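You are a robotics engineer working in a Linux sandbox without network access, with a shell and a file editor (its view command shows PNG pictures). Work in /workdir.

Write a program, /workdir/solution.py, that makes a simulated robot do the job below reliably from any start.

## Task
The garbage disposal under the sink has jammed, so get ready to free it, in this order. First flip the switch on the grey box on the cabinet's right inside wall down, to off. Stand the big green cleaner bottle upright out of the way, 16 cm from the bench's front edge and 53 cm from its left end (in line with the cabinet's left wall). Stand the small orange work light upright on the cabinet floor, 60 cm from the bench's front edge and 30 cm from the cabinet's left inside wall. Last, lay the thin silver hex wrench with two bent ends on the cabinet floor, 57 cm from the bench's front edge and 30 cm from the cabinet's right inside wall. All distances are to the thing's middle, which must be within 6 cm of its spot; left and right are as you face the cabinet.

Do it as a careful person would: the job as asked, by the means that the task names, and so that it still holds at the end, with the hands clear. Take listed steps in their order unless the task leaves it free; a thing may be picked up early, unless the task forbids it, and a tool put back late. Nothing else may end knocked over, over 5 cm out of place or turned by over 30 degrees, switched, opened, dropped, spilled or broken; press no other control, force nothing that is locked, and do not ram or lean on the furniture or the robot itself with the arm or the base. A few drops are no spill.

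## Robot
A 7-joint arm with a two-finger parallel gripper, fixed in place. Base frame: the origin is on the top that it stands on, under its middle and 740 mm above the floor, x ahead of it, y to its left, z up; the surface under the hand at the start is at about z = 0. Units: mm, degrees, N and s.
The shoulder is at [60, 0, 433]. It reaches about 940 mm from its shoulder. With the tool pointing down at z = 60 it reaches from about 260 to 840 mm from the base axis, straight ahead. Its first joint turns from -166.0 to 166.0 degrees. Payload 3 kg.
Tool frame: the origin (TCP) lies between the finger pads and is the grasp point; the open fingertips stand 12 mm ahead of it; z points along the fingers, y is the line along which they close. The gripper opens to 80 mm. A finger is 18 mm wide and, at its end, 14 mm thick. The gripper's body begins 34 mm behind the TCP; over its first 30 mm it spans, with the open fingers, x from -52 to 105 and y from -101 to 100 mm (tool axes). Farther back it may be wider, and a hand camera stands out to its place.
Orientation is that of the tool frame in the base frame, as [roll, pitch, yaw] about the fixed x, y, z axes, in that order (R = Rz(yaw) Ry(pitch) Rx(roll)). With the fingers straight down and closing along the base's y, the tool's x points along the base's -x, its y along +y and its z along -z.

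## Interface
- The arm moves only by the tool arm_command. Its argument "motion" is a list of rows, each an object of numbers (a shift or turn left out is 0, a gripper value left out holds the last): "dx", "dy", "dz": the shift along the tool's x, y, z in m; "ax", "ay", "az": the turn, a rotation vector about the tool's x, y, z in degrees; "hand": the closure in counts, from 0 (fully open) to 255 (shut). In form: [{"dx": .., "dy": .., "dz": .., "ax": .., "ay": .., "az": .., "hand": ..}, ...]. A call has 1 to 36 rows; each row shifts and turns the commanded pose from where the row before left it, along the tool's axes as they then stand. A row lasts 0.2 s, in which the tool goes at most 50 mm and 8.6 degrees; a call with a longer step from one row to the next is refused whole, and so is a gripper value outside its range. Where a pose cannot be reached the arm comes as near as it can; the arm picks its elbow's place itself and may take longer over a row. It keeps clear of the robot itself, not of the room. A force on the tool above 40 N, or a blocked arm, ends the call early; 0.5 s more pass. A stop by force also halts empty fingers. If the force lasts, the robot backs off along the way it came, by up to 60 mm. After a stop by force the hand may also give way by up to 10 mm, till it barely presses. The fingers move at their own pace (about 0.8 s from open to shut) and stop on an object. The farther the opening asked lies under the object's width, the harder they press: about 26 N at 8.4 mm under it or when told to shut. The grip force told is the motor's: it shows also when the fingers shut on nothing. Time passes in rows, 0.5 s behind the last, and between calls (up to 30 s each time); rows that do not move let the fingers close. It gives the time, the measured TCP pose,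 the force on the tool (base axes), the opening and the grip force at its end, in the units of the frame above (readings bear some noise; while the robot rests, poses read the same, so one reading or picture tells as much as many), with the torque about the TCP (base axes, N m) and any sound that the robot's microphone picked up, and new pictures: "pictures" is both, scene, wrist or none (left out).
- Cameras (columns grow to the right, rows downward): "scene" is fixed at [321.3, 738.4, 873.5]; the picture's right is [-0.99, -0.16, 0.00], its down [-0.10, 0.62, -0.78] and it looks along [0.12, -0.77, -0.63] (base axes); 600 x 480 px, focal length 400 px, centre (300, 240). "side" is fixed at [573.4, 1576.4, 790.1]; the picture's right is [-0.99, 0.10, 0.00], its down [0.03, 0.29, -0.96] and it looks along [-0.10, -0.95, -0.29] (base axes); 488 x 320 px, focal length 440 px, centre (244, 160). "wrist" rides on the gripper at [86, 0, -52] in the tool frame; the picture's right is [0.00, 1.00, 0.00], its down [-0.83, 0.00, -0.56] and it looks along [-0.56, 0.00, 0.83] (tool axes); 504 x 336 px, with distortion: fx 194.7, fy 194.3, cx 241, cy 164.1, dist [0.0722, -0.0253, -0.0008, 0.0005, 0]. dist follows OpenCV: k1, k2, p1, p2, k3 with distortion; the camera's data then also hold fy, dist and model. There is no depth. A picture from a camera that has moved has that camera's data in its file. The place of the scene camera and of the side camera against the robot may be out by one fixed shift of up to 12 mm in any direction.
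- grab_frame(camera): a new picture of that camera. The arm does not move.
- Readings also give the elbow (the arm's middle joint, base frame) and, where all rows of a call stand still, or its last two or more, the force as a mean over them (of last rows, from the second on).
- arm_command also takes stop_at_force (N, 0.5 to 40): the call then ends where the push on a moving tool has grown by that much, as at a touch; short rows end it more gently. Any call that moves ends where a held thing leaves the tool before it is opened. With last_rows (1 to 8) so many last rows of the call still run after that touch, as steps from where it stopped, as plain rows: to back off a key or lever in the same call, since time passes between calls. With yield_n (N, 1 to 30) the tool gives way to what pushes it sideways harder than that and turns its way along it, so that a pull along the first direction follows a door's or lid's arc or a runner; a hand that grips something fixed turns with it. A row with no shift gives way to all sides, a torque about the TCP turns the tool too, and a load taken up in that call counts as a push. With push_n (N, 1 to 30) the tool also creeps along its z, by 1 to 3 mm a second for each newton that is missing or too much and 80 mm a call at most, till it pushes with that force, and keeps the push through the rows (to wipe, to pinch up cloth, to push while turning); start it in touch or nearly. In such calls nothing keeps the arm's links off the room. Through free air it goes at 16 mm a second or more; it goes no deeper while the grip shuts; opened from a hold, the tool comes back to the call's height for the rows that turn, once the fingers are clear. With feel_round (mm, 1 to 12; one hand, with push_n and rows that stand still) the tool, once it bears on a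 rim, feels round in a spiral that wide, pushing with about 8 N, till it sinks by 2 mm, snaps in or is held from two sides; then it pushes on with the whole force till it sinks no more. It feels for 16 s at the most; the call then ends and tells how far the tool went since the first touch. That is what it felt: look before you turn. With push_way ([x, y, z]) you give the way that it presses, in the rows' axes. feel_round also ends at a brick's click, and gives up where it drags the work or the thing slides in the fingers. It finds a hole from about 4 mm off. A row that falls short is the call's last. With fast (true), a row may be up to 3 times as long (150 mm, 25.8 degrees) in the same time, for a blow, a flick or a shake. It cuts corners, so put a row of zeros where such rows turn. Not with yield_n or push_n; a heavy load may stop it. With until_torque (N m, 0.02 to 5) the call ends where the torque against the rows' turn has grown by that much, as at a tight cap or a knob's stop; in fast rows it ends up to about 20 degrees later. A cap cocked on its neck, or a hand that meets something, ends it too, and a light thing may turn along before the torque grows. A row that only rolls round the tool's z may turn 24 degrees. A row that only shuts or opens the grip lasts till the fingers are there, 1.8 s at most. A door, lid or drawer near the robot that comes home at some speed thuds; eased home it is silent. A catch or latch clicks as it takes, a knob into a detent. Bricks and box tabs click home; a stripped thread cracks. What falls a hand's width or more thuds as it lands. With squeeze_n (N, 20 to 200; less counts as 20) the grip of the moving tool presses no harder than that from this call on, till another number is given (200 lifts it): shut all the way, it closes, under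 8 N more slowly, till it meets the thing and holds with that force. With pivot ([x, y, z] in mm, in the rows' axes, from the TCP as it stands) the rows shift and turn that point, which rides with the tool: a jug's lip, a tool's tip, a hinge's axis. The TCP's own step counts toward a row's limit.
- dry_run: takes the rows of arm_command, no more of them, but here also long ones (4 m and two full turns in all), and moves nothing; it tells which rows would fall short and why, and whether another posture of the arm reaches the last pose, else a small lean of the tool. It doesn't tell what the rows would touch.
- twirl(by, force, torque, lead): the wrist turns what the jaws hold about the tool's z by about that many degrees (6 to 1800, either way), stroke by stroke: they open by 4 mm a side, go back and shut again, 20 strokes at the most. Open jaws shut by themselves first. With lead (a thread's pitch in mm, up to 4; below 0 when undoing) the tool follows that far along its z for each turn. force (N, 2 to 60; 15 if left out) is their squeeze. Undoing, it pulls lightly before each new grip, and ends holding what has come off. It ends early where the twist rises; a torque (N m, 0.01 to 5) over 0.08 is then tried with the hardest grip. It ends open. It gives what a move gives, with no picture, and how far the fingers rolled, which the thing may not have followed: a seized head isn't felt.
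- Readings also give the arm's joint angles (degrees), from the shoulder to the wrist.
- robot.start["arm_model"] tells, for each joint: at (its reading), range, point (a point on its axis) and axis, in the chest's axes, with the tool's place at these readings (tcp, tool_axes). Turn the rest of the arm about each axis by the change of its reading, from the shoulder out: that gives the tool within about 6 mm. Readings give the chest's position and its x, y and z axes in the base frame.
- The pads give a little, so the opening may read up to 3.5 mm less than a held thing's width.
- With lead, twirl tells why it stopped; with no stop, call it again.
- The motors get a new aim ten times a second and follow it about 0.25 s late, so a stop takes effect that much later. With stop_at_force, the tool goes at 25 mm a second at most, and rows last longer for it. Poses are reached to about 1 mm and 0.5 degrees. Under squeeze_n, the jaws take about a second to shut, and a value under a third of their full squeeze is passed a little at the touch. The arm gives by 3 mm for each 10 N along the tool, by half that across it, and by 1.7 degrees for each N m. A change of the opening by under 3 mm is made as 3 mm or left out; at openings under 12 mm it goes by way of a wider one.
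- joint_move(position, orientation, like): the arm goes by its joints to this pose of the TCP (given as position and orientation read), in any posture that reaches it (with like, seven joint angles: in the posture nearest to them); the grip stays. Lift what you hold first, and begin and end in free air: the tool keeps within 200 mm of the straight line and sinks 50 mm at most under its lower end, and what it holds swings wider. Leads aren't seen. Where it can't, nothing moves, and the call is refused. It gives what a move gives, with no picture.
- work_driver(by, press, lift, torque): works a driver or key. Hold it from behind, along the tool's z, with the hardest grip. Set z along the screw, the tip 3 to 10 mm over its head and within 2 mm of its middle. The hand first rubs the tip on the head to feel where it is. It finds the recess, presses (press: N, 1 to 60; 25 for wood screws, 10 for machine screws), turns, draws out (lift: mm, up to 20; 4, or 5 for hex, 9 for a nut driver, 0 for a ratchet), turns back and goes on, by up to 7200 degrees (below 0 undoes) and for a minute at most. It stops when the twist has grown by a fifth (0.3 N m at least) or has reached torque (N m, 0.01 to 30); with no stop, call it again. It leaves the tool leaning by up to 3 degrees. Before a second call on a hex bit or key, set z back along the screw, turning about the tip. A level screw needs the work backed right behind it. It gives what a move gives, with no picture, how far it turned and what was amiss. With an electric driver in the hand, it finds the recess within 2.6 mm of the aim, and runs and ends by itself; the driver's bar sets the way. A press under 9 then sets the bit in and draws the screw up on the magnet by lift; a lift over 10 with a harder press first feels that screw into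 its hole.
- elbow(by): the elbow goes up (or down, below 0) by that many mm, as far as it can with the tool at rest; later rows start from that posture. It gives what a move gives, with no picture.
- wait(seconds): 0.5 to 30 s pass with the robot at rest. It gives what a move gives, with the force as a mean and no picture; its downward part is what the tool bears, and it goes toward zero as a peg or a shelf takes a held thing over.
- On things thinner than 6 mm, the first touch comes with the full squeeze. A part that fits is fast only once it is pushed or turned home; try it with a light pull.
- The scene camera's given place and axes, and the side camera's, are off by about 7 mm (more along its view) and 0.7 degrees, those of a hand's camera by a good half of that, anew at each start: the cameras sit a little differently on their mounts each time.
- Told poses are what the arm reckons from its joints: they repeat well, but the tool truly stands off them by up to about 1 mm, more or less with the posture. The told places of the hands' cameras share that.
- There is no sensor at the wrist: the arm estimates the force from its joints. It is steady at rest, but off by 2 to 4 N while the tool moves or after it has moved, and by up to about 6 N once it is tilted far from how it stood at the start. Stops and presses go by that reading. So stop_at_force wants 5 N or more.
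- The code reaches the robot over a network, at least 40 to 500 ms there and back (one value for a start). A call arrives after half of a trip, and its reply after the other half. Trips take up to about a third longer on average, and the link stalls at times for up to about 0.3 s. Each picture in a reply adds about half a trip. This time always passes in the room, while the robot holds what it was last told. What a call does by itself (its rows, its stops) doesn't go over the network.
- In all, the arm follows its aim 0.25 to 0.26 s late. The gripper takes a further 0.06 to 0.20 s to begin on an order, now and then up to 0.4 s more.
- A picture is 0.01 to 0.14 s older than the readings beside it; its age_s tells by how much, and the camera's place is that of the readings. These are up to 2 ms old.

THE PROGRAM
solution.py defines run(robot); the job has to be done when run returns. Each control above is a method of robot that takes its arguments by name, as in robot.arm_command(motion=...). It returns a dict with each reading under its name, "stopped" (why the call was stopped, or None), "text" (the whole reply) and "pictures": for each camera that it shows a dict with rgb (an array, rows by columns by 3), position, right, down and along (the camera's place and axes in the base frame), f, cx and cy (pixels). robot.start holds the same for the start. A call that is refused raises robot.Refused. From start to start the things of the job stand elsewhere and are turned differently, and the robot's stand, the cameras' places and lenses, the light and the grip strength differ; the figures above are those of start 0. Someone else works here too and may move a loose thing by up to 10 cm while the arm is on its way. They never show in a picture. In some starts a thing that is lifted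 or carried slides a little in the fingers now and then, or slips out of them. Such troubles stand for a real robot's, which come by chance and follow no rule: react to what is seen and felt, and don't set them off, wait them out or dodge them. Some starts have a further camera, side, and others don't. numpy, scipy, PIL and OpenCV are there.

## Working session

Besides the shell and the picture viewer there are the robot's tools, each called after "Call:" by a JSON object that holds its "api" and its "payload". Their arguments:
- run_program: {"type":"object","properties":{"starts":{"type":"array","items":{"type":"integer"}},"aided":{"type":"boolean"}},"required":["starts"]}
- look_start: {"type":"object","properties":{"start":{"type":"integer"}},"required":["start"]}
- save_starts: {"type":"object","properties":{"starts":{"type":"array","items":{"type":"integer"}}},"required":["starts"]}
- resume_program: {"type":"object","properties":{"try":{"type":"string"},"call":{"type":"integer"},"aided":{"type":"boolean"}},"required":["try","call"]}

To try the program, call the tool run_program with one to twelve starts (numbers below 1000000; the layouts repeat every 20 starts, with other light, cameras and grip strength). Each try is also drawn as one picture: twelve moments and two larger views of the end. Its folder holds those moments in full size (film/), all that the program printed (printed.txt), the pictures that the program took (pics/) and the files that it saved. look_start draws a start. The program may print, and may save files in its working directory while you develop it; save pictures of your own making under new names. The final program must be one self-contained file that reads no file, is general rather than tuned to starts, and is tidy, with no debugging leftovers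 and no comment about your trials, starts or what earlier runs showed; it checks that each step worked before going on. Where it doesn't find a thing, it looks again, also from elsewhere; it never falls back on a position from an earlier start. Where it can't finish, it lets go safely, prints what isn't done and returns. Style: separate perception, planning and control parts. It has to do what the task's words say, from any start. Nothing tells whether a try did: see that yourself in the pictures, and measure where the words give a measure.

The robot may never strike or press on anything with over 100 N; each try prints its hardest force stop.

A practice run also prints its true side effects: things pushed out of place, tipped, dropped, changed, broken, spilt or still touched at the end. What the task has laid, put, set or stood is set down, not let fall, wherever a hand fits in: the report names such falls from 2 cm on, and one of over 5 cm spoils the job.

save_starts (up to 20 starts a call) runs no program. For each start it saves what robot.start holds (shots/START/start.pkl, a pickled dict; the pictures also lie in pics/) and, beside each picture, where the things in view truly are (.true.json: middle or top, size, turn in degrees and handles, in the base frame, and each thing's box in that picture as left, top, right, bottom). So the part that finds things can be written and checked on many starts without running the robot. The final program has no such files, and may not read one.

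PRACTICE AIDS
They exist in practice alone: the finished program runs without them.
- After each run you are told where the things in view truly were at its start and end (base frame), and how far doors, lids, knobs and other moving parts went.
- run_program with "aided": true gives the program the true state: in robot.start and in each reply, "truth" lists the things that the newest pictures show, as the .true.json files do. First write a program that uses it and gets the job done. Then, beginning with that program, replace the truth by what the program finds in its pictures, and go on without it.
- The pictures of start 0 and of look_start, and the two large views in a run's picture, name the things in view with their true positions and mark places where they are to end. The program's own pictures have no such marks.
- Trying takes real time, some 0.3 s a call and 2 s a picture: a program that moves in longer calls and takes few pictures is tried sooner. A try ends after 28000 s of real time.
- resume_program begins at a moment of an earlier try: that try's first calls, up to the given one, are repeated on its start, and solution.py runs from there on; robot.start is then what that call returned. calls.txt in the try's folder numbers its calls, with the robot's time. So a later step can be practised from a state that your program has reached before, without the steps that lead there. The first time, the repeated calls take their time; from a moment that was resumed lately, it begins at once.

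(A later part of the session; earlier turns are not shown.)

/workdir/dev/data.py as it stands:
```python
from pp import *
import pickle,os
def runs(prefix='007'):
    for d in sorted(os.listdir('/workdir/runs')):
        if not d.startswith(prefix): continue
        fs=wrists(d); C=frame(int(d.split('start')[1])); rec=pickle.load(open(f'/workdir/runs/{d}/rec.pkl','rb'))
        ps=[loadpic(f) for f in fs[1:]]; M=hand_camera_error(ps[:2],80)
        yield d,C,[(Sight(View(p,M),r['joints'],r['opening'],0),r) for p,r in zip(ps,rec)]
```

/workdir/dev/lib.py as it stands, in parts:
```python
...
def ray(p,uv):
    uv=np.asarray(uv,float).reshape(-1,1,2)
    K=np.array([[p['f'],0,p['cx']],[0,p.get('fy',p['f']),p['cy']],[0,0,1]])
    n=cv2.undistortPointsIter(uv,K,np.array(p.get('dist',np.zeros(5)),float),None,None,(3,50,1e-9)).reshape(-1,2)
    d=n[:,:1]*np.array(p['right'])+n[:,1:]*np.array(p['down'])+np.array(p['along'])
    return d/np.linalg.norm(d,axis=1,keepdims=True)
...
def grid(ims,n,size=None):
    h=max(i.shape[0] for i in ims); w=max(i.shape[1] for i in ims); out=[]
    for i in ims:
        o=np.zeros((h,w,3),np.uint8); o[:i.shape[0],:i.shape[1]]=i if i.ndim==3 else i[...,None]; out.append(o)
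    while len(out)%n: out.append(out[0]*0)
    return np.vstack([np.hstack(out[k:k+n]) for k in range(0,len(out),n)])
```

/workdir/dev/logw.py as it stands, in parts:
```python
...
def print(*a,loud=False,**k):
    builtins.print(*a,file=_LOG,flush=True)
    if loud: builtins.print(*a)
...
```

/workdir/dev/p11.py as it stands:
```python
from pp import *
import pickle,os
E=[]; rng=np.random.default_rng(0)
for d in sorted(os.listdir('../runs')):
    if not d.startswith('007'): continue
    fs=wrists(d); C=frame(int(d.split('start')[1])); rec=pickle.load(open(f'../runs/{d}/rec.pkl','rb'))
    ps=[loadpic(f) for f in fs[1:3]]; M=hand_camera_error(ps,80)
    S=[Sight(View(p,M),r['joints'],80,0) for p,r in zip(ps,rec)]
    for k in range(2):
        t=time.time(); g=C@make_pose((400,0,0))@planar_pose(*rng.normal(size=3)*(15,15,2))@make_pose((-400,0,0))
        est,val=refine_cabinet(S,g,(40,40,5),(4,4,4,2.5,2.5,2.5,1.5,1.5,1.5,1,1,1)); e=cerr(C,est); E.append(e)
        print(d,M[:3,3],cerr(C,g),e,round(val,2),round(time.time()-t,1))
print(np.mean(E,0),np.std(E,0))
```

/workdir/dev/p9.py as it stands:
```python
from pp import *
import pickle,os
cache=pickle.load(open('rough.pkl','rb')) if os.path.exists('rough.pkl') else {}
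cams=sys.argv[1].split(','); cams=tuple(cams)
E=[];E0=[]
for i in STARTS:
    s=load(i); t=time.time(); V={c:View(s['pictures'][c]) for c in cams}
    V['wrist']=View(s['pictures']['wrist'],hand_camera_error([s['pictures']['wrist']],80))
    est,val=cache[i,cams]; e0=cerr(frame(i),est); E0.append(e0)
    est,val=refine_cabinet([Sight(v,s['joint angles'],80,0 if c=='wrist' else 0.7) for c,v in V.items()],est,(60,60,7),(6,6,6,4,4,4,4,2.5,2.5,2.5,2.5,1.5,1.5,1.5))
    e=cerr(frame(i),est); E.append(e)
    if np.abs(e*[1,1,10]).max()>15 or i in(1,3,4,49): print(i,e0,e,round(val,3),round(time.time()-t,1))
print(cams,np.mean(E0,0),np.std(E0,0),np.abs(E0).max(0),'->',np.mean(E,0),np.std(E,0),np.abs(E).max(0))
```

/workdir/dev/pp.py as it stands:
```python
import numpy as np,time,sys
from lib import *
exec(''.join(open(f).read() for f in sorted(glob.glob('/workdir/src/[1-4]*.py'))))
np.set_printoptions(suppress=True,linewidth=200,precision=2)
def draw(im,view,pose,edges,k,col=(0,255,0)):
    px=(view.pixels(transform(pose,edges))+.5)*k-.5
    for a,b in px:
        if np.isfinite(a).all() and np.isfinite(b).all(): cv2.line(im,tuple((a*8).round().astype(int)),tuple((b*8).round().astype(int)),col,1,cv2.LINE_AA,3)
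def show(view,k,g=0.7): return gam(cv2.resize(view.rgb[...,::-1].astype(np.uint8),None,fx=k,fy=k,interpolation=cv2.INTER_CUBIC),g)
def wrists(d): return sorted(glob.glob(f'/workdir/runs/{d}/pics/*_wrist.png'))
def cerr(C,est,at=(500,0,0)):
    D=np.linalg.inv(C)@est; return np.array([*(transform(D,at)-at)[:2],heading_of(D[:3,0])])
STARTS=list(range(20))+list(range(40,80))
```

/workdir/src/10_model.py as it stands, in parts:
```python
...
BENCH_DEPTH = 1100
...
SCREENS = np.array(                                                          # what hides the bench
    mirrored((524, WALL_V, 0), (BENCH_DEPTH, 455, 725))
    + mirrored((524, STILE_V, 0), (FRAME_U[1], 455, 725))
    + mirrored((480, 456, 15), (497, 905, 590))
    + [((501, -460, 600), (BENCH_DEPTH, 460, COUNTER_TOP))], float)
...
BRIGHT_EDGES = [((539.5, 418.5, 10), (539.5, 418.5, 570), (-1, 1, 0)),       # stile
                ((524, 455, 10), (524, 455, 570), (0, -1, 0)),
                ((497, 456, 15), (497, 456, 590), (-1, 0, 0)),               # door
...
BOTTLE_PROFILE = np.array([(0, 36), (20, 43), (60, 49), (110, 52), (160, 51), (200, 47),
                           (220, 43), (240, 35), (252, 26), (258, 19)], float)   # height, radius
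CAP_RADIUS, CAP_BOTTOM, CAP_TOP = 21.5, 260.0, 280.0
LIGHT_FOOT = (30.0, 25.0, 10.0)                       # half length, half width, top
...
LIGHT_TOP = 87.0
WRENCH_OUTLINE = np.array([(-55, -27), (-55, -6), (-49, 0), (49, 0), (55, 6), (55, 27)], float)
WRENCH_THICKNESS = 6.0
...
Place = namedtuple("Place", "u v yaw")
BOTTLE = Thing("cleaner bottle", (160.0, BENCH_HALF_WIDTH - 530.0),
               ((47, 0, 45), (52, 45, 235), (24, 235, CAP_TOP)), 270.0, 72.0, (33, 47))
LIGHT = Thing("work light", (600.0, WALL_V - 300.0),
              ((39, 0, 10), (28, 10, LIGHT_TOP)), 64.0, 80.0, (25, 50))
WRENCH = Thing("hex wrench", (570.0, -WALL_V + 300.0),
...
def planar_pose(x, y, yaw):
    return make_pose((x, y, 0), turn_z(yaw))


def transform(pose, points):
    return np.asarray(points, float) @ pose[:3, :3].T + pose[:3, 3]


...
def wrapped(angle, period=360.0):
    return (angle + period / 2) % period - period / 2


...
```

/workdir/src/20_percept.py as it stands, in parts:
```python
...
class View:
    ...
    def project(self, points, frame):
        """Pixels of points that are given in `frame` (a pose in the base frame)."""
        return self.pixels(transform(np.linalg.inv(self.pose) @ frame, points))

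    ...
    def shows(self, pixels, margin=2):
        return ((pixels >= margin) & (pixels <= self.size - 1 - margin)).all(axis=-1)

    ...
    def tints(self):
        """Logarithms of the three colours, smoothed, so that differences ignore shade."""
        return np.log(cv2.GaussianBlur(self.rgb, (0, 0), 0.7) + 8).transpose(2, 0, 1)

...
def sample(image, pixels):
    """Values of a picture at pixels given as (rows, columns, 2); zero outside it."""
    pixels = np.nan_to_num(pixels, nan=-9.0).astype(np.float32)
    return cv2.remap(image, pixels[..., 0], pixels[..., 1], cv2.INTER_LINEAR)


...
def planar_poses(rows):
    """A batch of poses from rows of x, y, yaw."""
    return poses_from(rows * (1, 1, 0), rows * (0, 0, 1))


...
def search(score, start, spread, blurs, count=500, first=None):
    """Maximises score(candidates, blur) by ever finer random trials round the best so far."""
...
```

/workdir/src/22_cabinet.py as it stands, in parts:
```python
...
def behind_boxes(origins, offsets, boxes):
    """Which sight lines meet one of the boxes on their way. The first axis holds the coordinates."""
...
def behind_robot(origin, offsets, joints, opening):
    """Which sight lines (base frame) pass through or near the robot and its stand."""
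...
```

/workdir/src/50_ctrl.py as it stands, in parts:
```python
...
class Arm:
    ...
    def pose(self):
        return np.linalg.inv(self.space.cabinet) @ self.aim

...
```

```bash
cd /workdir && python - <<'E'
s=open('/workdir/src/10_model.py').read()
s=s.replace("""                ((524, 455, 10),""","""                ((522, 417, 10), (522, 417, 570), (0, 1, 0)),
                ((524, 455, 10),""")
open('/workdir/src/10_model.py','w').write(s)
E
cd dev && export OMP_NUM_THREADS=1 && (python p9.py scene,wrist > o1.txt 2>&1 & (python p11.py > o2.txt 2>&1;  python p9.py scene,side,wrist > o3.txt 2>&1); wait; cat o1.txt o3.txt; tail -1 o2.txt)
```

```text
1 [  7.54 -10.87   0.3 ] [ 7.45 -4.02  0.09] 0.684 2.6
3 [11.76 -0.77  0.28] [ 5.89  1.03 -0.02] 0.708 3.8
4 [ 54.65 -19.9    3.09] [-1.02 12.51  0.35] 0.674 2.4
8 [ 27.36 -11.8    1.48] [14.19 -3.08  1.58] 0.6 3.8
49 [ 2.51 -7.8  -0.18] [ 7.8  11.87  0.19] 0.754 1.8
('scene', 'wrist') [ 7.71 -2.4   0.59] [15.49 11.97  1.36] [54.65 26.26  6.97] -> [3.46 0.47 0.11] [3.13 3.59 0.39] [14.19 12.51  1.58]
1 [  7.51 -11.97   0.6 ] [ 7.85 -2.14  0.06] 0.714 5.8
3 [8.62 0.6  0.08] [ 8.18  2.11 -0.03] 0.645 6.7
4 [  9.76 -12.13  -0.68] [12.78 11.24 -0.67] 0.707 4.7
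49 [ 2.64  0.39 -0.1 ] [ 8.17  4.95 -0.36] 0.76 3.1
('scene', 'side', 'wrist') [ 6.35 -3.19  0.26] [11.28 10.3   0.72] [27.4  23.32  2.41] -> [2.97 0.86 0.01] [3.35 2.87 0.28] [12.78 11.24  0.77]
[ 0.22 -1.79  0.04] [1.02 1.95 0.15]
```

```bash
cd /workdir/dev && cat > p13.py <<'E'
from data import *
ims=[]
for d,C,S in runs():
    if d[-2:] not in('24','29','34'): continue
    for tag in('sw0','sw1','sw2','sw3'):
        s=[s for s,r in S if r['tag']==tag][0]; ims.append(show(s.view,1,0.7))
    for tag in('hover cleaner bottle','near cleaner bottle','grip cleaner bottle','after cleaner bottle'):
        s=[s for s,r in S if r['tag']==tag][0]; ims.append(show(s.view,1,0.7))
cv2.imwrite('../viz/a.png',grid(ims,4))
E
python p13.py
```

```text
(no output)
```

View /workdir/viz/a.png

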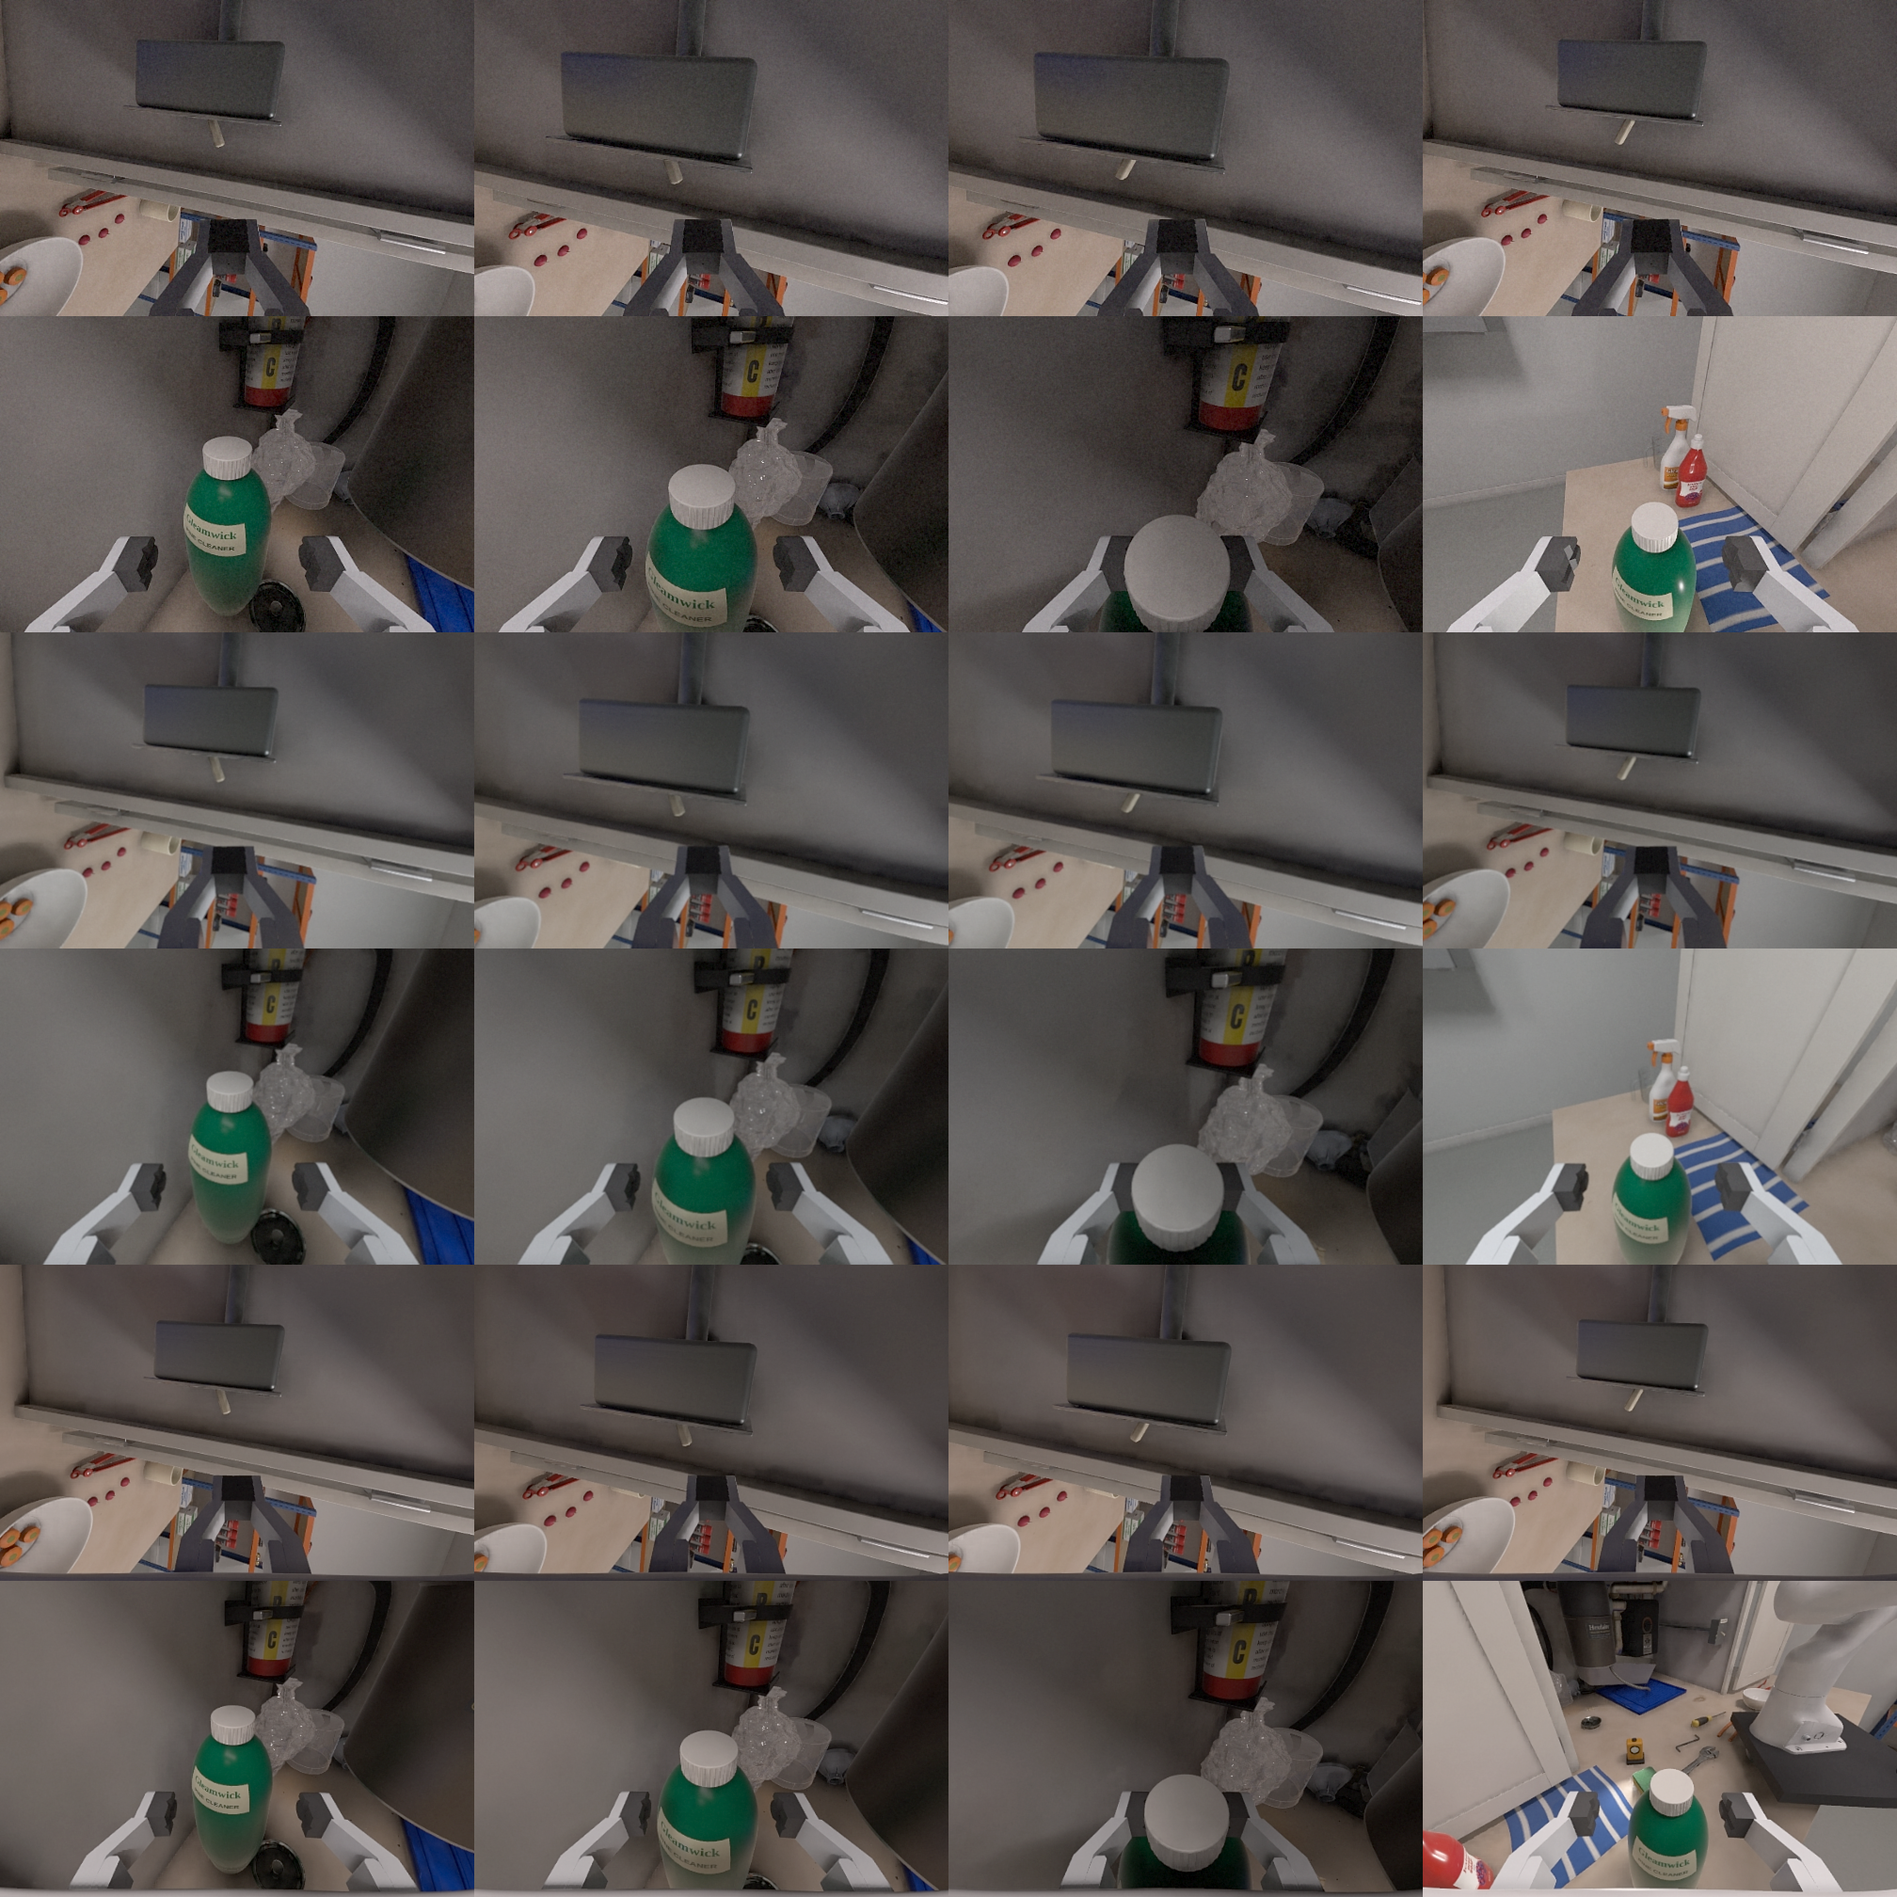

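```bash
cd /workdir/dev && cat > p13.py <<'E'
from data import *
ims=[]
for d,C,S in runs():
    if d[-2:] not in('24','29','34','32'): continue
    for tag in('hover work light','near work light','hover hex wrench','after hex wrench'):
        s=[s for s,r in S if r['tag']==tag][0]; ims.append(show(s.view,1,0.7))
cv2.imwrite('../viz/a.png',grid(ims,4))
# colour stats in V1
for d,C,S in runs():
    s,r=S[0]; v=s.view; out=[]
    l=r['seen']['work light']
    pts={'light':transform(planar_pose(l[0][0],l[0][1],l[1]),[(16,0,84),(-16,0,84)]),'bottle':[(722,355,60),(722,355,100)],'sponge':[(320,305,30)]}
    for n,P in pts.items():
        t=np.array([sample(np.ascontiguousarray(x),v.project(np.array(P,float),C)[None])[0] for x in v.tints]).mean(1); out.append(f'{n} RG {t[0]-t[1]:.2f} GB {t[1]-t[2]:.2f} G {t[1]:.2f}')
    print(d,out)
E
python p13.py
```

```text
007_start24 ['light RG 0.43 GB 0.85 G 4.63', 'bottle RG -1.83 GB 0.36 G 4.06', 'sponge RG -0.44 GB 0.36 G 4.76']
007_start25 ['light RG 0.36 GB 0.75 G 4.81', 'bottle RG -2.16 GB 0.36 G 4.95', 'sponge RG -0.44 GB 0.36 G 4.51']
007_start28 ['light RG 0.35 GB 0.63 G 4.42', 'bottle RG -1.73 GB 0.40 G 3.95', 'sponge RG -0.46 GB 0.39 G 4.63']
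007_start29 ['light RG 0.40 GB 1.04 G 4.51', 'bottle RG -1.69 GB 0.35 G 3.93', 'sponge RG -0.50 GB 0.35 G 4.16']
007_start31 ['light RG 0.38 GB 0.92 G 4.62', 'bottle RG -1.90 GB 0.34 G 4.12', 'sponge RG -0.51 GB 0.33 G 4.27']
007_start32 ['light RG 0.39 GB 0.98 G 4.85', 'bottle RG -2.43 GB 0.34 G 5.14', 'sponge RG -0.47 GB 0.35 G 4.57']
007_start33 ['light RG 0.38 GB 0.82 G 4.62', 'bottle RG -1.85 GB 0.36 G 4.06', 'sponge RG -0.47 GB 0.34 G 4.34']
007_start34 ['light RG 0.46 GB 0.98 G 4.49', 'bottle RG -1.72 GB 0.39 G 3.91', 'sponge RG -0.45 GB 0.39 G 4.70']
007_start35 ['light RG 0.35 GB 0.77 G 4.69', 'bottle RG -1.85 GB 0.31 G 4.14', 'sponge RG -0.48 GB 0.34 G 4.36']
007_start36 ['light RG 0.34 GB 0.59 G 4.51', 'bottle RG -1.73 GB 0.36 G 3.99', 'sponge RG -0.42 GB 0.39 G 4.19']
```

View /workdir/viz/a.png

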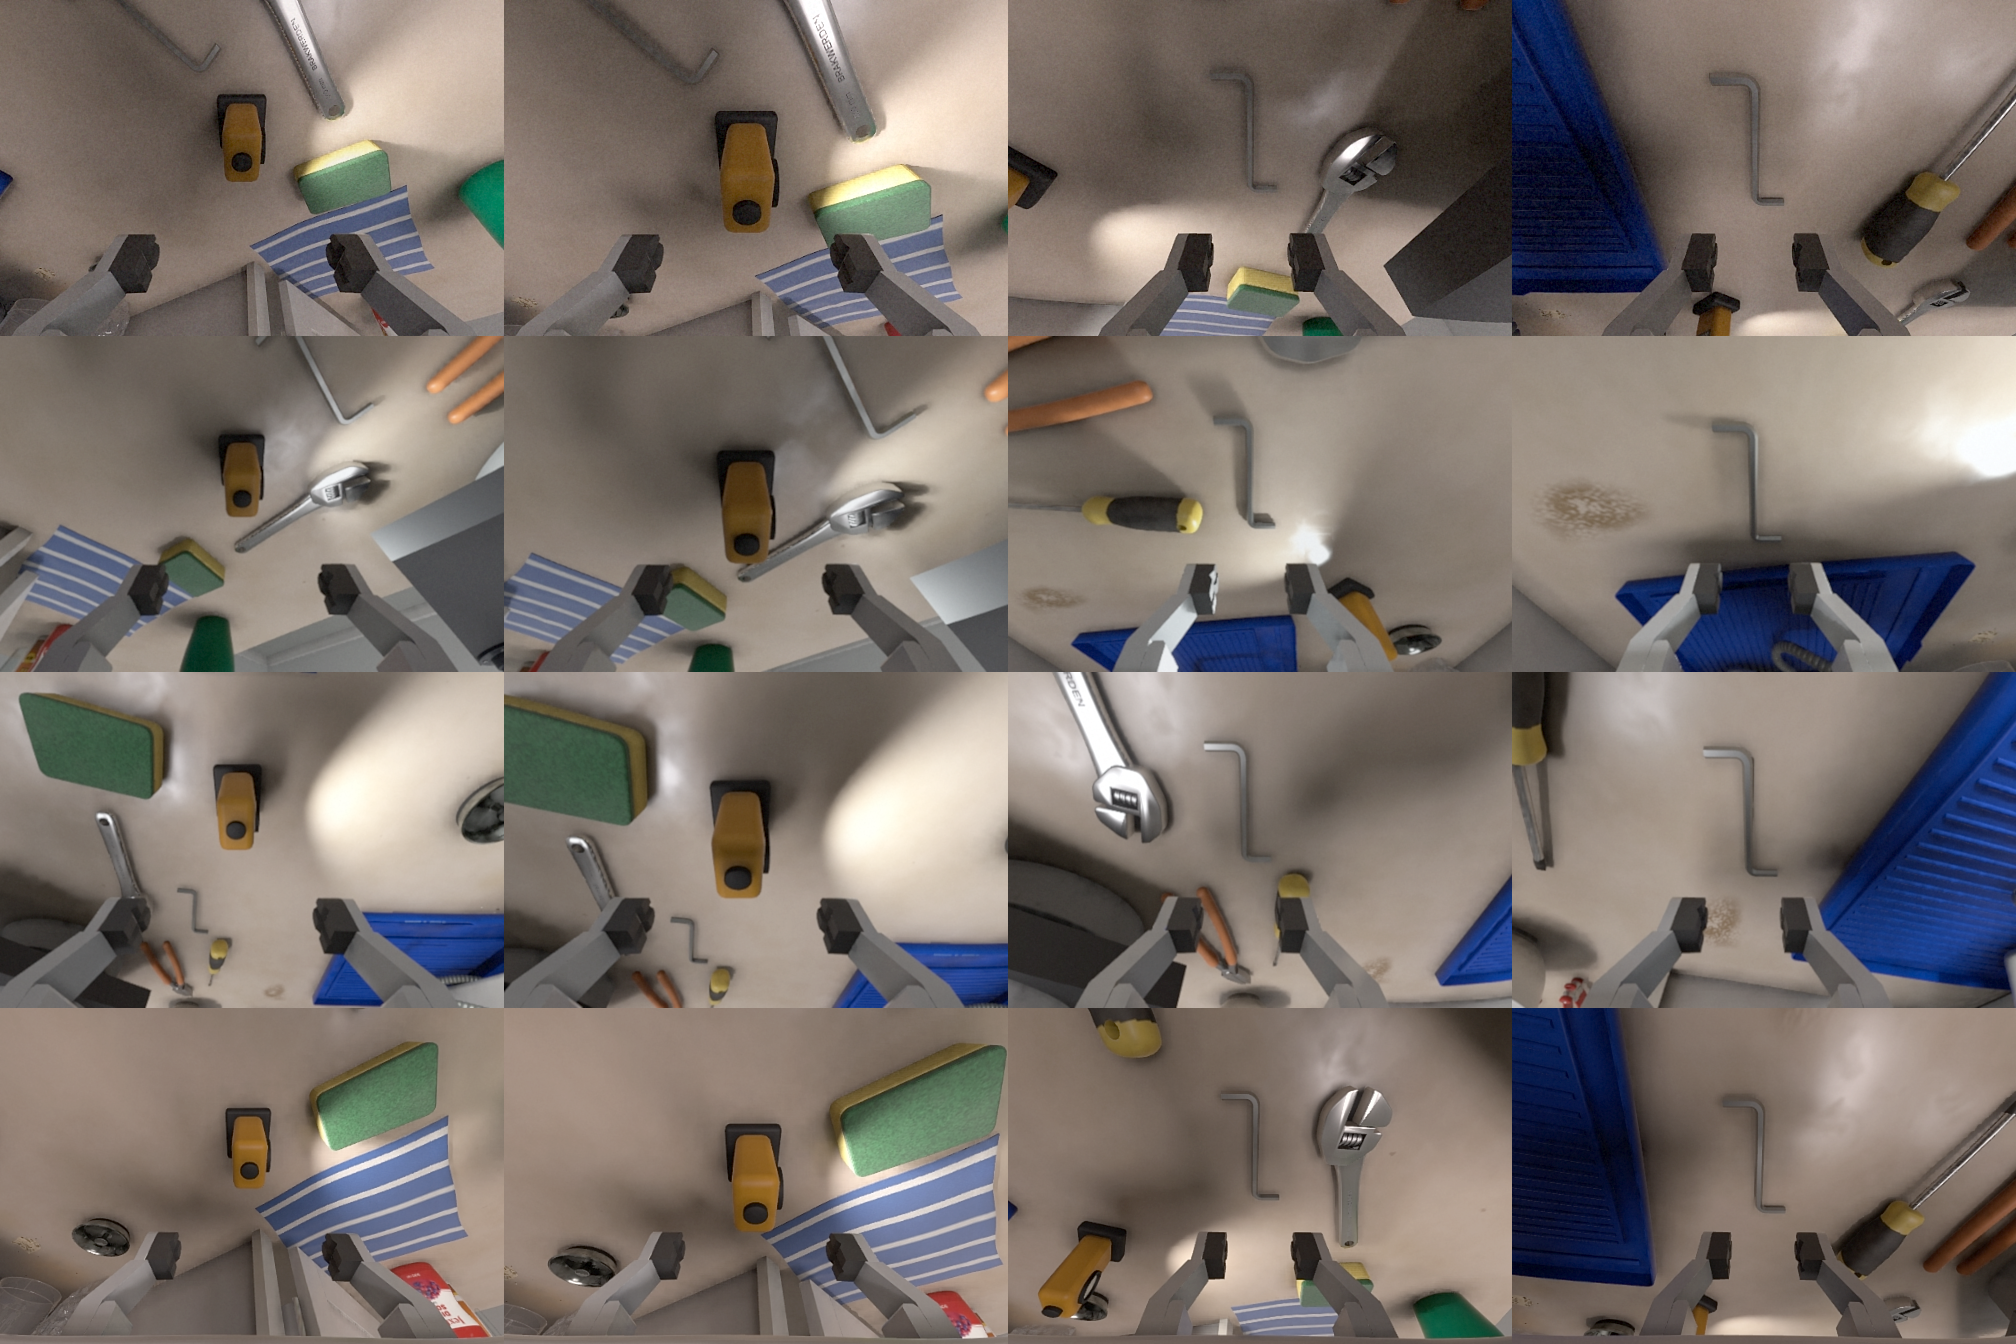

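```bash
cd /workdir && cat > src/24_things.py <<'E'
def ramp(values, low, high):
    return np.clip((values - low) / (high - low), 0, 1)


def through_cylinders(origins, offsets, cylinders):
    """Which sight lines pass through one of some cylinders round the z axis."""
    (x, y, z), (dx, dy, dz) = origins, offsets
    level = dx * dx + dy * dy + np.float32(1e-6)
    nearest = -(x * dx + y * dy) / level
    miss = x * x + y * y - nearest * nearest * level
    height, slope = z + nearest * dz, level / (dz * dz + np.float32(1e-6))
    hit = np.zeros(nearest.shape, bool)
    for radius, bottom, top in np.asarray(cylinders, np.float32):
        hit |= miss + slope * (height - np.clip(height, bottom, top)) ** 2 < radius * radius
    return hit


def seen_from(poses, origin, offsets):
    """Sight lines in each of a batch of frames, with the coordinates on the first axis."""
    inverse = np.float32(np.linalg.inv(poses))
    return ((inverse[:, :3, :3] @ np.float32(origin) + inverse[:, :3, 3]).T[..., None],
            np.ascontiguousarray((inverse[:, :3, :3] @ np.float32(offsets.T)).transpose(1, 0, 2)))


def in_plain_view(sight, cabinet, points):
    """Which points of the cabinet frame neither the furniture nor the robot hides."""
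    eye = sight.view.pose[:3, 3]
    local_eye = transform(np.linalg.inv(cabinet), eye)
    return ~(behind_boxes(local_eye, (points - local_eye).T, SCREENS)
             | behind_robot(eye, transform(cabinet, points) - eye, sight.joints, sight.opening))


class Blob:
    """A patch of one colour that may be a standing thing, and the sight lines round it."""

    def __init__(self, sight, cabinet, pixels, height):
        view = sight.view
        self.origin, ray = view.rays(pixels.mean(axis=0), cabinet)
        self.depth = (self.origin[2] - height) / max(-ray[0, 2], 0.1)
        self.middle = self.origin + self.depth * ray[0]
        self.area = len(pixels) * self.depth ** 2 / view.focal.prod()
        self.sight, self.cabinet, self.extent = sight, cabinet, (pixels.min(axis=0), pixels.max(axis=0))

    def surroundings(self, margin, count=2500):
        """Indices of pixels up to `margin` mm round the patch, and their sight lines."""
        view = self.sight.view
        border = margin * view.focal[0] / self.depth
        low, high = np.maximum(self.extent[0] - border, 3), np.minimum(self.extent[1] + border, view.size - 8)
        step = max(1.0, np.sqrt((high - low).prod() / count))
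        pixels = np.stack(np.meshgrid(*map(np.arange, low, high, (step, step))), axis=-1).reshape(-1, 2)
        pixels = np.round(pixels + np.random.default_rng(3).uniform(0, step - 1, pixels.shape) - step / 2)
        pixels = pixels[view.shows(pixels)].astype(int)
        rays = view.rays(pixels, self.cabinet)[1]
        clear = in_plain_view(self.sight, self.cabinet, self.origin + 0.9 * self.depth * rays)
        return tuple(pixels[clear].T[::-1]), 3 * self.depth * rays[clear]


def blobs(sight, cabinet, mask, height, least_area):
    """The largest patches of a mask that lie over the bench, at this height, and are big enough."""
    count, labels = cv2.connectedComponents(cv2.dilate(np.uint8(mask), np.ones((5, 5), np.uint8)))
    sizes = np.bincount(labels[mask], minlength=count)
    found = [Blob(sight, cabinet, np.argwhere(mask & (labels == label))[:, ::-1], height)
             for label in np.argsort(-sizes)[:5] if sizes[label] > 25]
    return [blob for blob in found if blob.area > least_area and -50 < blob.middle[0] < BENCH_DEPTH
            and abs(blob.middle[1]) < 800]


def find_bottle(sight, cabinet):
    """Place of the upright bottle, from its green body and white cap; None if it doesn't show."""
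    red, green, _ = sight.view.tints
    greenness = ramp(green - red, 0.55, 0.95) * (green > sight.view.tints[2])
    heights, radii = BOTTLE_PROFILE.T
    slices = np.column_stack([(radii[:-1] + radii[1:]) / 2, heights[:-1], heights[1:]])
    for blob in blobs(sight, cabinet, greenness > 0.5, 150, 3000):
        where, offsets = blob.surroundings(45)
        coloured, light = greenness[where], sight.view.light[where]
        if coloured.sum() < 30:
            continue
        pale = (1 - coloured) * ramp(light, *np.percentile(light[coloured > 0.5], 70) + np.array([0.1, 0.6]))

        def parts(rows):
            lines = seen_from(planar_poses(np.pad(rows, ((0, 0), (0, 1)))), blob.origin, offsets)
            cap = through_cylinders(*lines, [CAP])
            return through_cylinders(*lines, slices) & ~cap, cap

        def score(rows, _):
            body, cap = parts(rows)
            return body @ (coloured - 0.25) + cap @ (pale - 0.5)

        best, _ = search(score, blob.middle[:2], (90, 90), range(12), count=80, first=600)
        (body,), (cap,) = parts(best[None])
        quality = (coloured @ body / coloured.sum(), coloured @ body / (body.sum() + 1), pale @ cap / (cap.sum() + 1))
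        if DEBUG: DEBUG.append(quality)
        if quality[0] > 0.9 and quality[1] > 0.4:
            return Place(*best, 0.0)
    return None


def find_light(sight, cabinet):
    """Place of the upright work light, from its orange body and black foot; None if it doesn't show."""
    red, green, blue = sight.view.tints
    orange = (ramp(green - blue, 0.4, 0.65) * ramp(red - green, 0.15, 0.27)
              * ramp(green - blue - (red - green), 0.0, 0.2))
    for blob in blobs(sight, cabinet, orange > 0.5, 55, 350):
        where, offsets = blob.surroundings(35)
        coloured, shade = orange[where], red[where]
        if coloured.sum() < 20:
            continue
        black = (1 - coloured) * ramp(np.median(shade[coloured > 0.5]) - shade, 0.35, 0.8)

        def parts(rows):
            lines = seen_from(planar_poses(rows), blob.origin, offsets)
            button = through_cylinders(*lines, [LIGHT_BUTTON])
            body = behind_boxes(*lines, [LIGHT_BODY]) & ~button
            return body, (behind_boxes(*lines, [LIGHT_FOOT]) | button) & ~body

        def score(rows, _):
            body, trim = parts(rows)
            return body @ (coloured + 0.3 * black - 0.4) + trim @ (black - 0.5)

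        best, _ = search(score, np.append(blob.middle[:2], 0), (30, 30, 90), range(12), count=120, first=1200)
        (body,), (trim,) = parts(best[None])
        quality = (coloured @ body / coloured.sum(), coloured @ body / (body.sum() + 1), black @ trim / (trim.sum() + 1))
        if DEBUG: DEBUG.append(quality)
        if quality[0] > 0.85 and quality[1] > 0.45 and quality[2] > 0.45:
            return Place(*best)
    return None
E
python - <<'E'
s=open('/workdir/src/10_model.py').read()
a=s.index('CAP_RADIUS, CAP'); b=s.index('WRENCH_OUTLINE =')
s=s[:a]+'''CAP = (21.5, 260.0, 280.0)                            # radius, bottom, top
LIGHT_FOOT = ((-30, -25, 0), (30, 25, 10))
LIGHT_BODY = ((-23, -15, 10), (23, 15, 82))
LIGHT_BUTTON = (8.5, 82.0, 87.0)
'''+s[b:]
s=s.replace('(24, 235, CAP_TOP)','(24, 235, 280)').replace('(28, 10, LIGHT_TOP)','(28, 10, 87)')
open('/workdir/src/10_model.py','w').write(s)
E
cat >> dev/pp.py <<'E'
DEBUG=[0]
E
cat > dev/p14.py <<'E'
from data import *
fn,name,per={'b':(lambda:find_bottle,'green cleaner bottle',360),'l':(lambda:find_light,'work light',180),'w':(lambda:find_wrench,'offset hex wrench',180)}[sys.argv[1]]; fn=fn()
R={}
for d,C,S in runs():
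    nv=0
    for s,r in S:
        tag=r['tag']
        if tag=='view': nv+=1; tag+=str(nv)
        if not tag or tag[:2]=='sw' or tag[:4]=='grip': continue
        del DEBUG[1:]; t=time.time(); p=fn(s,C); tr=r['seen'][name]
        e=None if p is None else np.array([p.u-tr[0][0],p.v-tr[0][1],0 if per==360 else wrapped(p.yaw-tr[1],per)])
        R.setdefault(tag,[]).append((d[-2:],e,np.round(DEBUG[1:],2).tolist(),name in r['now'],time.time()-t))
for tag,L in R.items():
    E=np.array([e for _,e,*_ in L if e is not None]); 
    print(tag,len(E),'/',len(L),'listed',sum(l[3] for l in L),'t',np.mean([l[4] for l in L]).round(2),*((E.mean(0),E.std(0),np.abs(E).max(0),'minq',np.min([l[2][-1] for l in L if l[1] is not None],0)) if len(E) else ()))
    for l in L:
        if (l[1] is None and l[2] and len(sys.argv)>2) or (l[1] is not None and np.abs(l[1]).max()>12): print('      ',l[:4])
E
cd dev && export OMP_NUM_THREADS=1 && (python p14.py b v > o1.txt 2>&1 & python p14.py l v > o2.txt 2>&1; wait; cat o1.txt o2.txt)
```

```text
view1 10 / 10 listed 10 t 0.27 [12.62  4.44  0.  ] [7.02 6.33 0.  ] [23.13 13.24  0.  ] minq [0.99 0.58 0.  ]
       ('24', array([14.45,  7.08,  0.  ]), [[0.99, 0.64, 0.0]], True)
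       ('29', array([19.19, 10.5 ,  0.  ]), [[0.99, 0.62, 0.0]], True)
       ('32', array([14.89,  4.53,  0.  ]), [[0.99, 0.63, 0.0]], True)
       ('33', array([16.77,  8.03,  0.  ]), [[0.99, 0.61, 0.0]], True)
       ('34', array([23.13, 13.24,  0.  ]), [[0.99, 0.64, 0.0]], True)
       ('35', array([13.25,  5.89,  0.  ]), [[0.99, 0.6, 0.0]], True)
view2 10 / 10 listed 10 t 0.3 [26.49  4.37  0.  ] [7.51 4.95 0.  ] [34.25 10.06  0.  ] minq [0.97 0.75 0.  ]
       ('24', array([32.41,  7.28,  0.  ]), [[0.97, 0.89, 0.0]], True)
       ('25', array([15.46, -5.07,  0.  ]), [[0.99, 0.83, 0.0]], True)
       ('28', array([34.25,  3.62,  0.  ]), [[0.97, 0.84, 0.0]], True)
       ('29', array([26.27,  9.32,  0.  ]), [[0.98, 0.81, 0.0]], True)
       ('31', array([26.72, -0.27,  0.  ]), [[0.98, 0.82, 0.0]], True)
       ('33', array([33.56, 10.06,  0.  ]), [[0.98, 0.8, 0.0]], True)
       ('34', array([31.52,  9.72,  0.  ]), [[0.97, 0.75, 0.0]], True)
       ('35', array([23.97,  5.07,  0.  ]), [[0.98, 0.8, 0.0]], True)
       ('36', array([30.17,  5.68,  0.  ]), [[0.98, 0.81, 0.0]], True)
hover cleaner bottle 8 / 12 listed 12 t 0.27 [0.5  0.16 0.  ] [2.19 1.27 0.  ] [4.62 2.62 0.  ] minq [1.   0.4  0.83]
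       ('28', None, [[1.0, 0.39, 0.99]], True)
       ('29', None, [[1.0, 0.39, 0.99]], True)
       ('33', None, [[1.0, 0.37, 0.99]], True)
       ('34', None, [[1.0, 0.39, 0.99]], True)
near cleaner bottle 12 / 12 listed 12 t 0.25 [-0.69 -0.57  0.  ] [0.89 0.91 0.  ] [2.33 2.6  0.  ] minq [1.   0.45 0.98]
after cleaner bottle 10 / 10 listed 10 t 0.28 [-0.03 -0.33  0.  ] [1.02 0.86 0.  ] [1.47 1.64 0.  ] minq [1.   0.42 0.98]
hover work light 0 / 12 listed 12 t 0.0
near work light 0 / 11 listed 11 t 0.0
after work light 0 / 10 listed 10 t 0.0
hover hex wrench 0 / 10 listed 9 t 0.0
near hex wrench 0 / 10 listed 9 t 0.0
after hex wrench 0 / 10 listed 9 t 0.0
view3 0 / 10 listed 10 t 0.0
view4 10 / 10 listed 10 t 0.29 [-0.19 -1.79  0.  ] [1.81 2.22 0.  ] [4.15 5.7  0.  ] minq [1.   0.41 0.98]
view1 9 / 10 listed 10 t 0.57 [-0.26  0.37  0.32] [2.79 1.72 4.22] [5.39 2.84 7.3 ] minq [0.88 0.63 0.59]
       ('28', None, [[0.85, 0.88, 0.57], [0.0, 0.0, 0.0]], True)
view2 9 / 10 listed 10 t 0.48 [ 2.06 -1.58 -0.42] [2.26 2.05 1.92] [6.67 5.14 3.  ] minq [0.89 0.64 0.75]
hover cleaner bottle 0 / 12 listed 12 t 0.01
near cleaner bottle 0 / 12 listed 12 t 0.01
after cleaner bottle 6 / 10 listed 10 t 0.45 [ 3.34 -1.68 -3.16] [5.86 2.07 5.52] [13.98  5.36  8.86] minq [0.88 0.52 0.5 ]
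       ('24', None, [[0.48, 0.23, 0.0]], True)
       ('25', None, [[0.92, 0.64, 0.22], [0.54, 0.22, 0.0]], True)
       ('28', array([13.98, -3.34,  5.05]), [[0.95, 0.69, 0.63]], True)
       ('29', None, [[0.43, 0.18, 0.0]], True)
       ('36', None, [[0.98, 0.36, 0.03]], True)
hover work light 12 / 12 listed 12 t 0.53 [ 0.14 -0.47  0.2 ] [0.77 1.45 2.14] [1.26 3.72 3.68] minq [0.92 0.73 0.81]
near work light 11 / 11 listed 11 t 0.55 [ 0.33 -0.43  0.15] [0.86 1.26 1.8 ] [1.5  3.9  4.09] minq [0.93 0.78 0.78]
after work light 10 / 10 listed 10 t 0.55 [ 0.1  -0.16 -0.42] [0.51 1.35 1.99] [1.01 2.64 3.81] minq [0.95 0.69 0.77]
hover hex wrench 7 / 10 listed 10 t 0.31 [ 2.06 -0.52 12.04] [ 3.18  2.44 29.48] [ 5.95  4.56 82.51] minq [0.93 0.58 0.67]
       ('25', array([ 4.24, -2.87, 13.2 ]), [[1.0, 0.77, 0.97]], True)
       ('36', array([-4.74,  1.67, 82.51]), [[0.93, 0.58, 0.67]], True)
near hex wrench 1 / 10 listed 10 t 0.15 [-1.12 -3.19 -6.04] [0. 0. 0.] [1.12 3.19 6.04] minq [1.   0.79 0.9 ]
       ('25', None, [[0.47, 0.37, 0.0]], True)
       ('28', None, [[0.66, 0.45, 0.0]], True)
       ('35', None, [[0.0, 0.0, 0.0]], True)
after hex wrench 0 / 10 listed 10 t 0.04
       ('24', None, [[0.92, 0.39, 0.0]], True)
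view3 10 / 10 listed 10 t 0.39 [-1.2  -1.1  -0.16] [2.91 2.45 6.18] [ 4.48  6.21 12.84] minq [0.87 0.67 0.51]
       ('33', array([-3.51,  1.67, 12.84]), [[0.9, 0.73, 0.62]], True)
view4 6 / 10 listed 10 t 0.2 [ 1.46 -2.9  -0.58] [3.18 2.57 3.73] [6.43 7.76 6.04] minq [0.92 0.75 0.89]
```

```bash
cd /workdir/dev && cat > p15.py <<'E'
from data import *
ims=[]
def over(s,C,pose,kind,half,K):
    v=s.view; c=v.project(transform(pose,(0,0,150 if kind=='b' else 45)),C)
    X,Y=np.meshgrid(np.arange(-half,half,1/K)+c[0],np.arange(-half,half,1/K)+c[1]); px=np.dstack([X,Y]).astype(np.float32)
    im=gam(cv2.remap(v.rgb[...,::-1].astype(np.uint8),px[...,0],px[...,1],cv2.INTER_CUBIC),0.7)
    o,r=v.rays(px.reshape(-1,2),C); L=seen_from(pose[None],o,r*2000)
    h,rr=BOTTLE_PROFILE.T; sl=np.column_stack([(rr[:-1]+rr[1:])/2,h[:-1],h[1:]])
    ms=[through_cylinders(*L,sl),through_cylinders(*L,[CAP])] if kind=='b' else [behind_boxes(*L,[LIGHT_BODY]),behind_boxes(*L,[LIGHT_FOOT]),through_cylinders(*L,[LIGHT_BUTTON])]
    for m in ms: cv2.drawContours(im,cv2.findContours(np.uint8(m.reshape(X.shape)),cv2.RETR_LIST,cv2.CHAIN_APPROX_NONE)[0],-1,(0,255,255),1)
    return im
for d,C,S in runs():
    if d[-2:] not in('33','35'): continue
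    for k,tag in((0,'view'),(0,'hover cleaner bottle'),(0,'near cleaner bottle'),(3,'view')):
        s,r=[x for x in S if x[1]['tag']==tag][k]; t=r['seen']['green cleaner bottle']; ims.append(over(s,C,planar_pose(*t[0][:2],t[1]),'b',110,2))
    for k,tag,hf in((0,'view',27.5),(1,'view',27.5),(0,'near work light',73.3),(0,'after work light',73.3)):
        s,r=[x for x in S if x[1]['tag']==tag][k]; t=r['seen']['work light']; ims.append(over(s,C,planar_pose(*t[0][:2],t[1]),'l',hf,220/hf))
cv2.imwrite('../viz/a.png',grid(ims,4))
E
python p15.py
```

```text
(no output)
```

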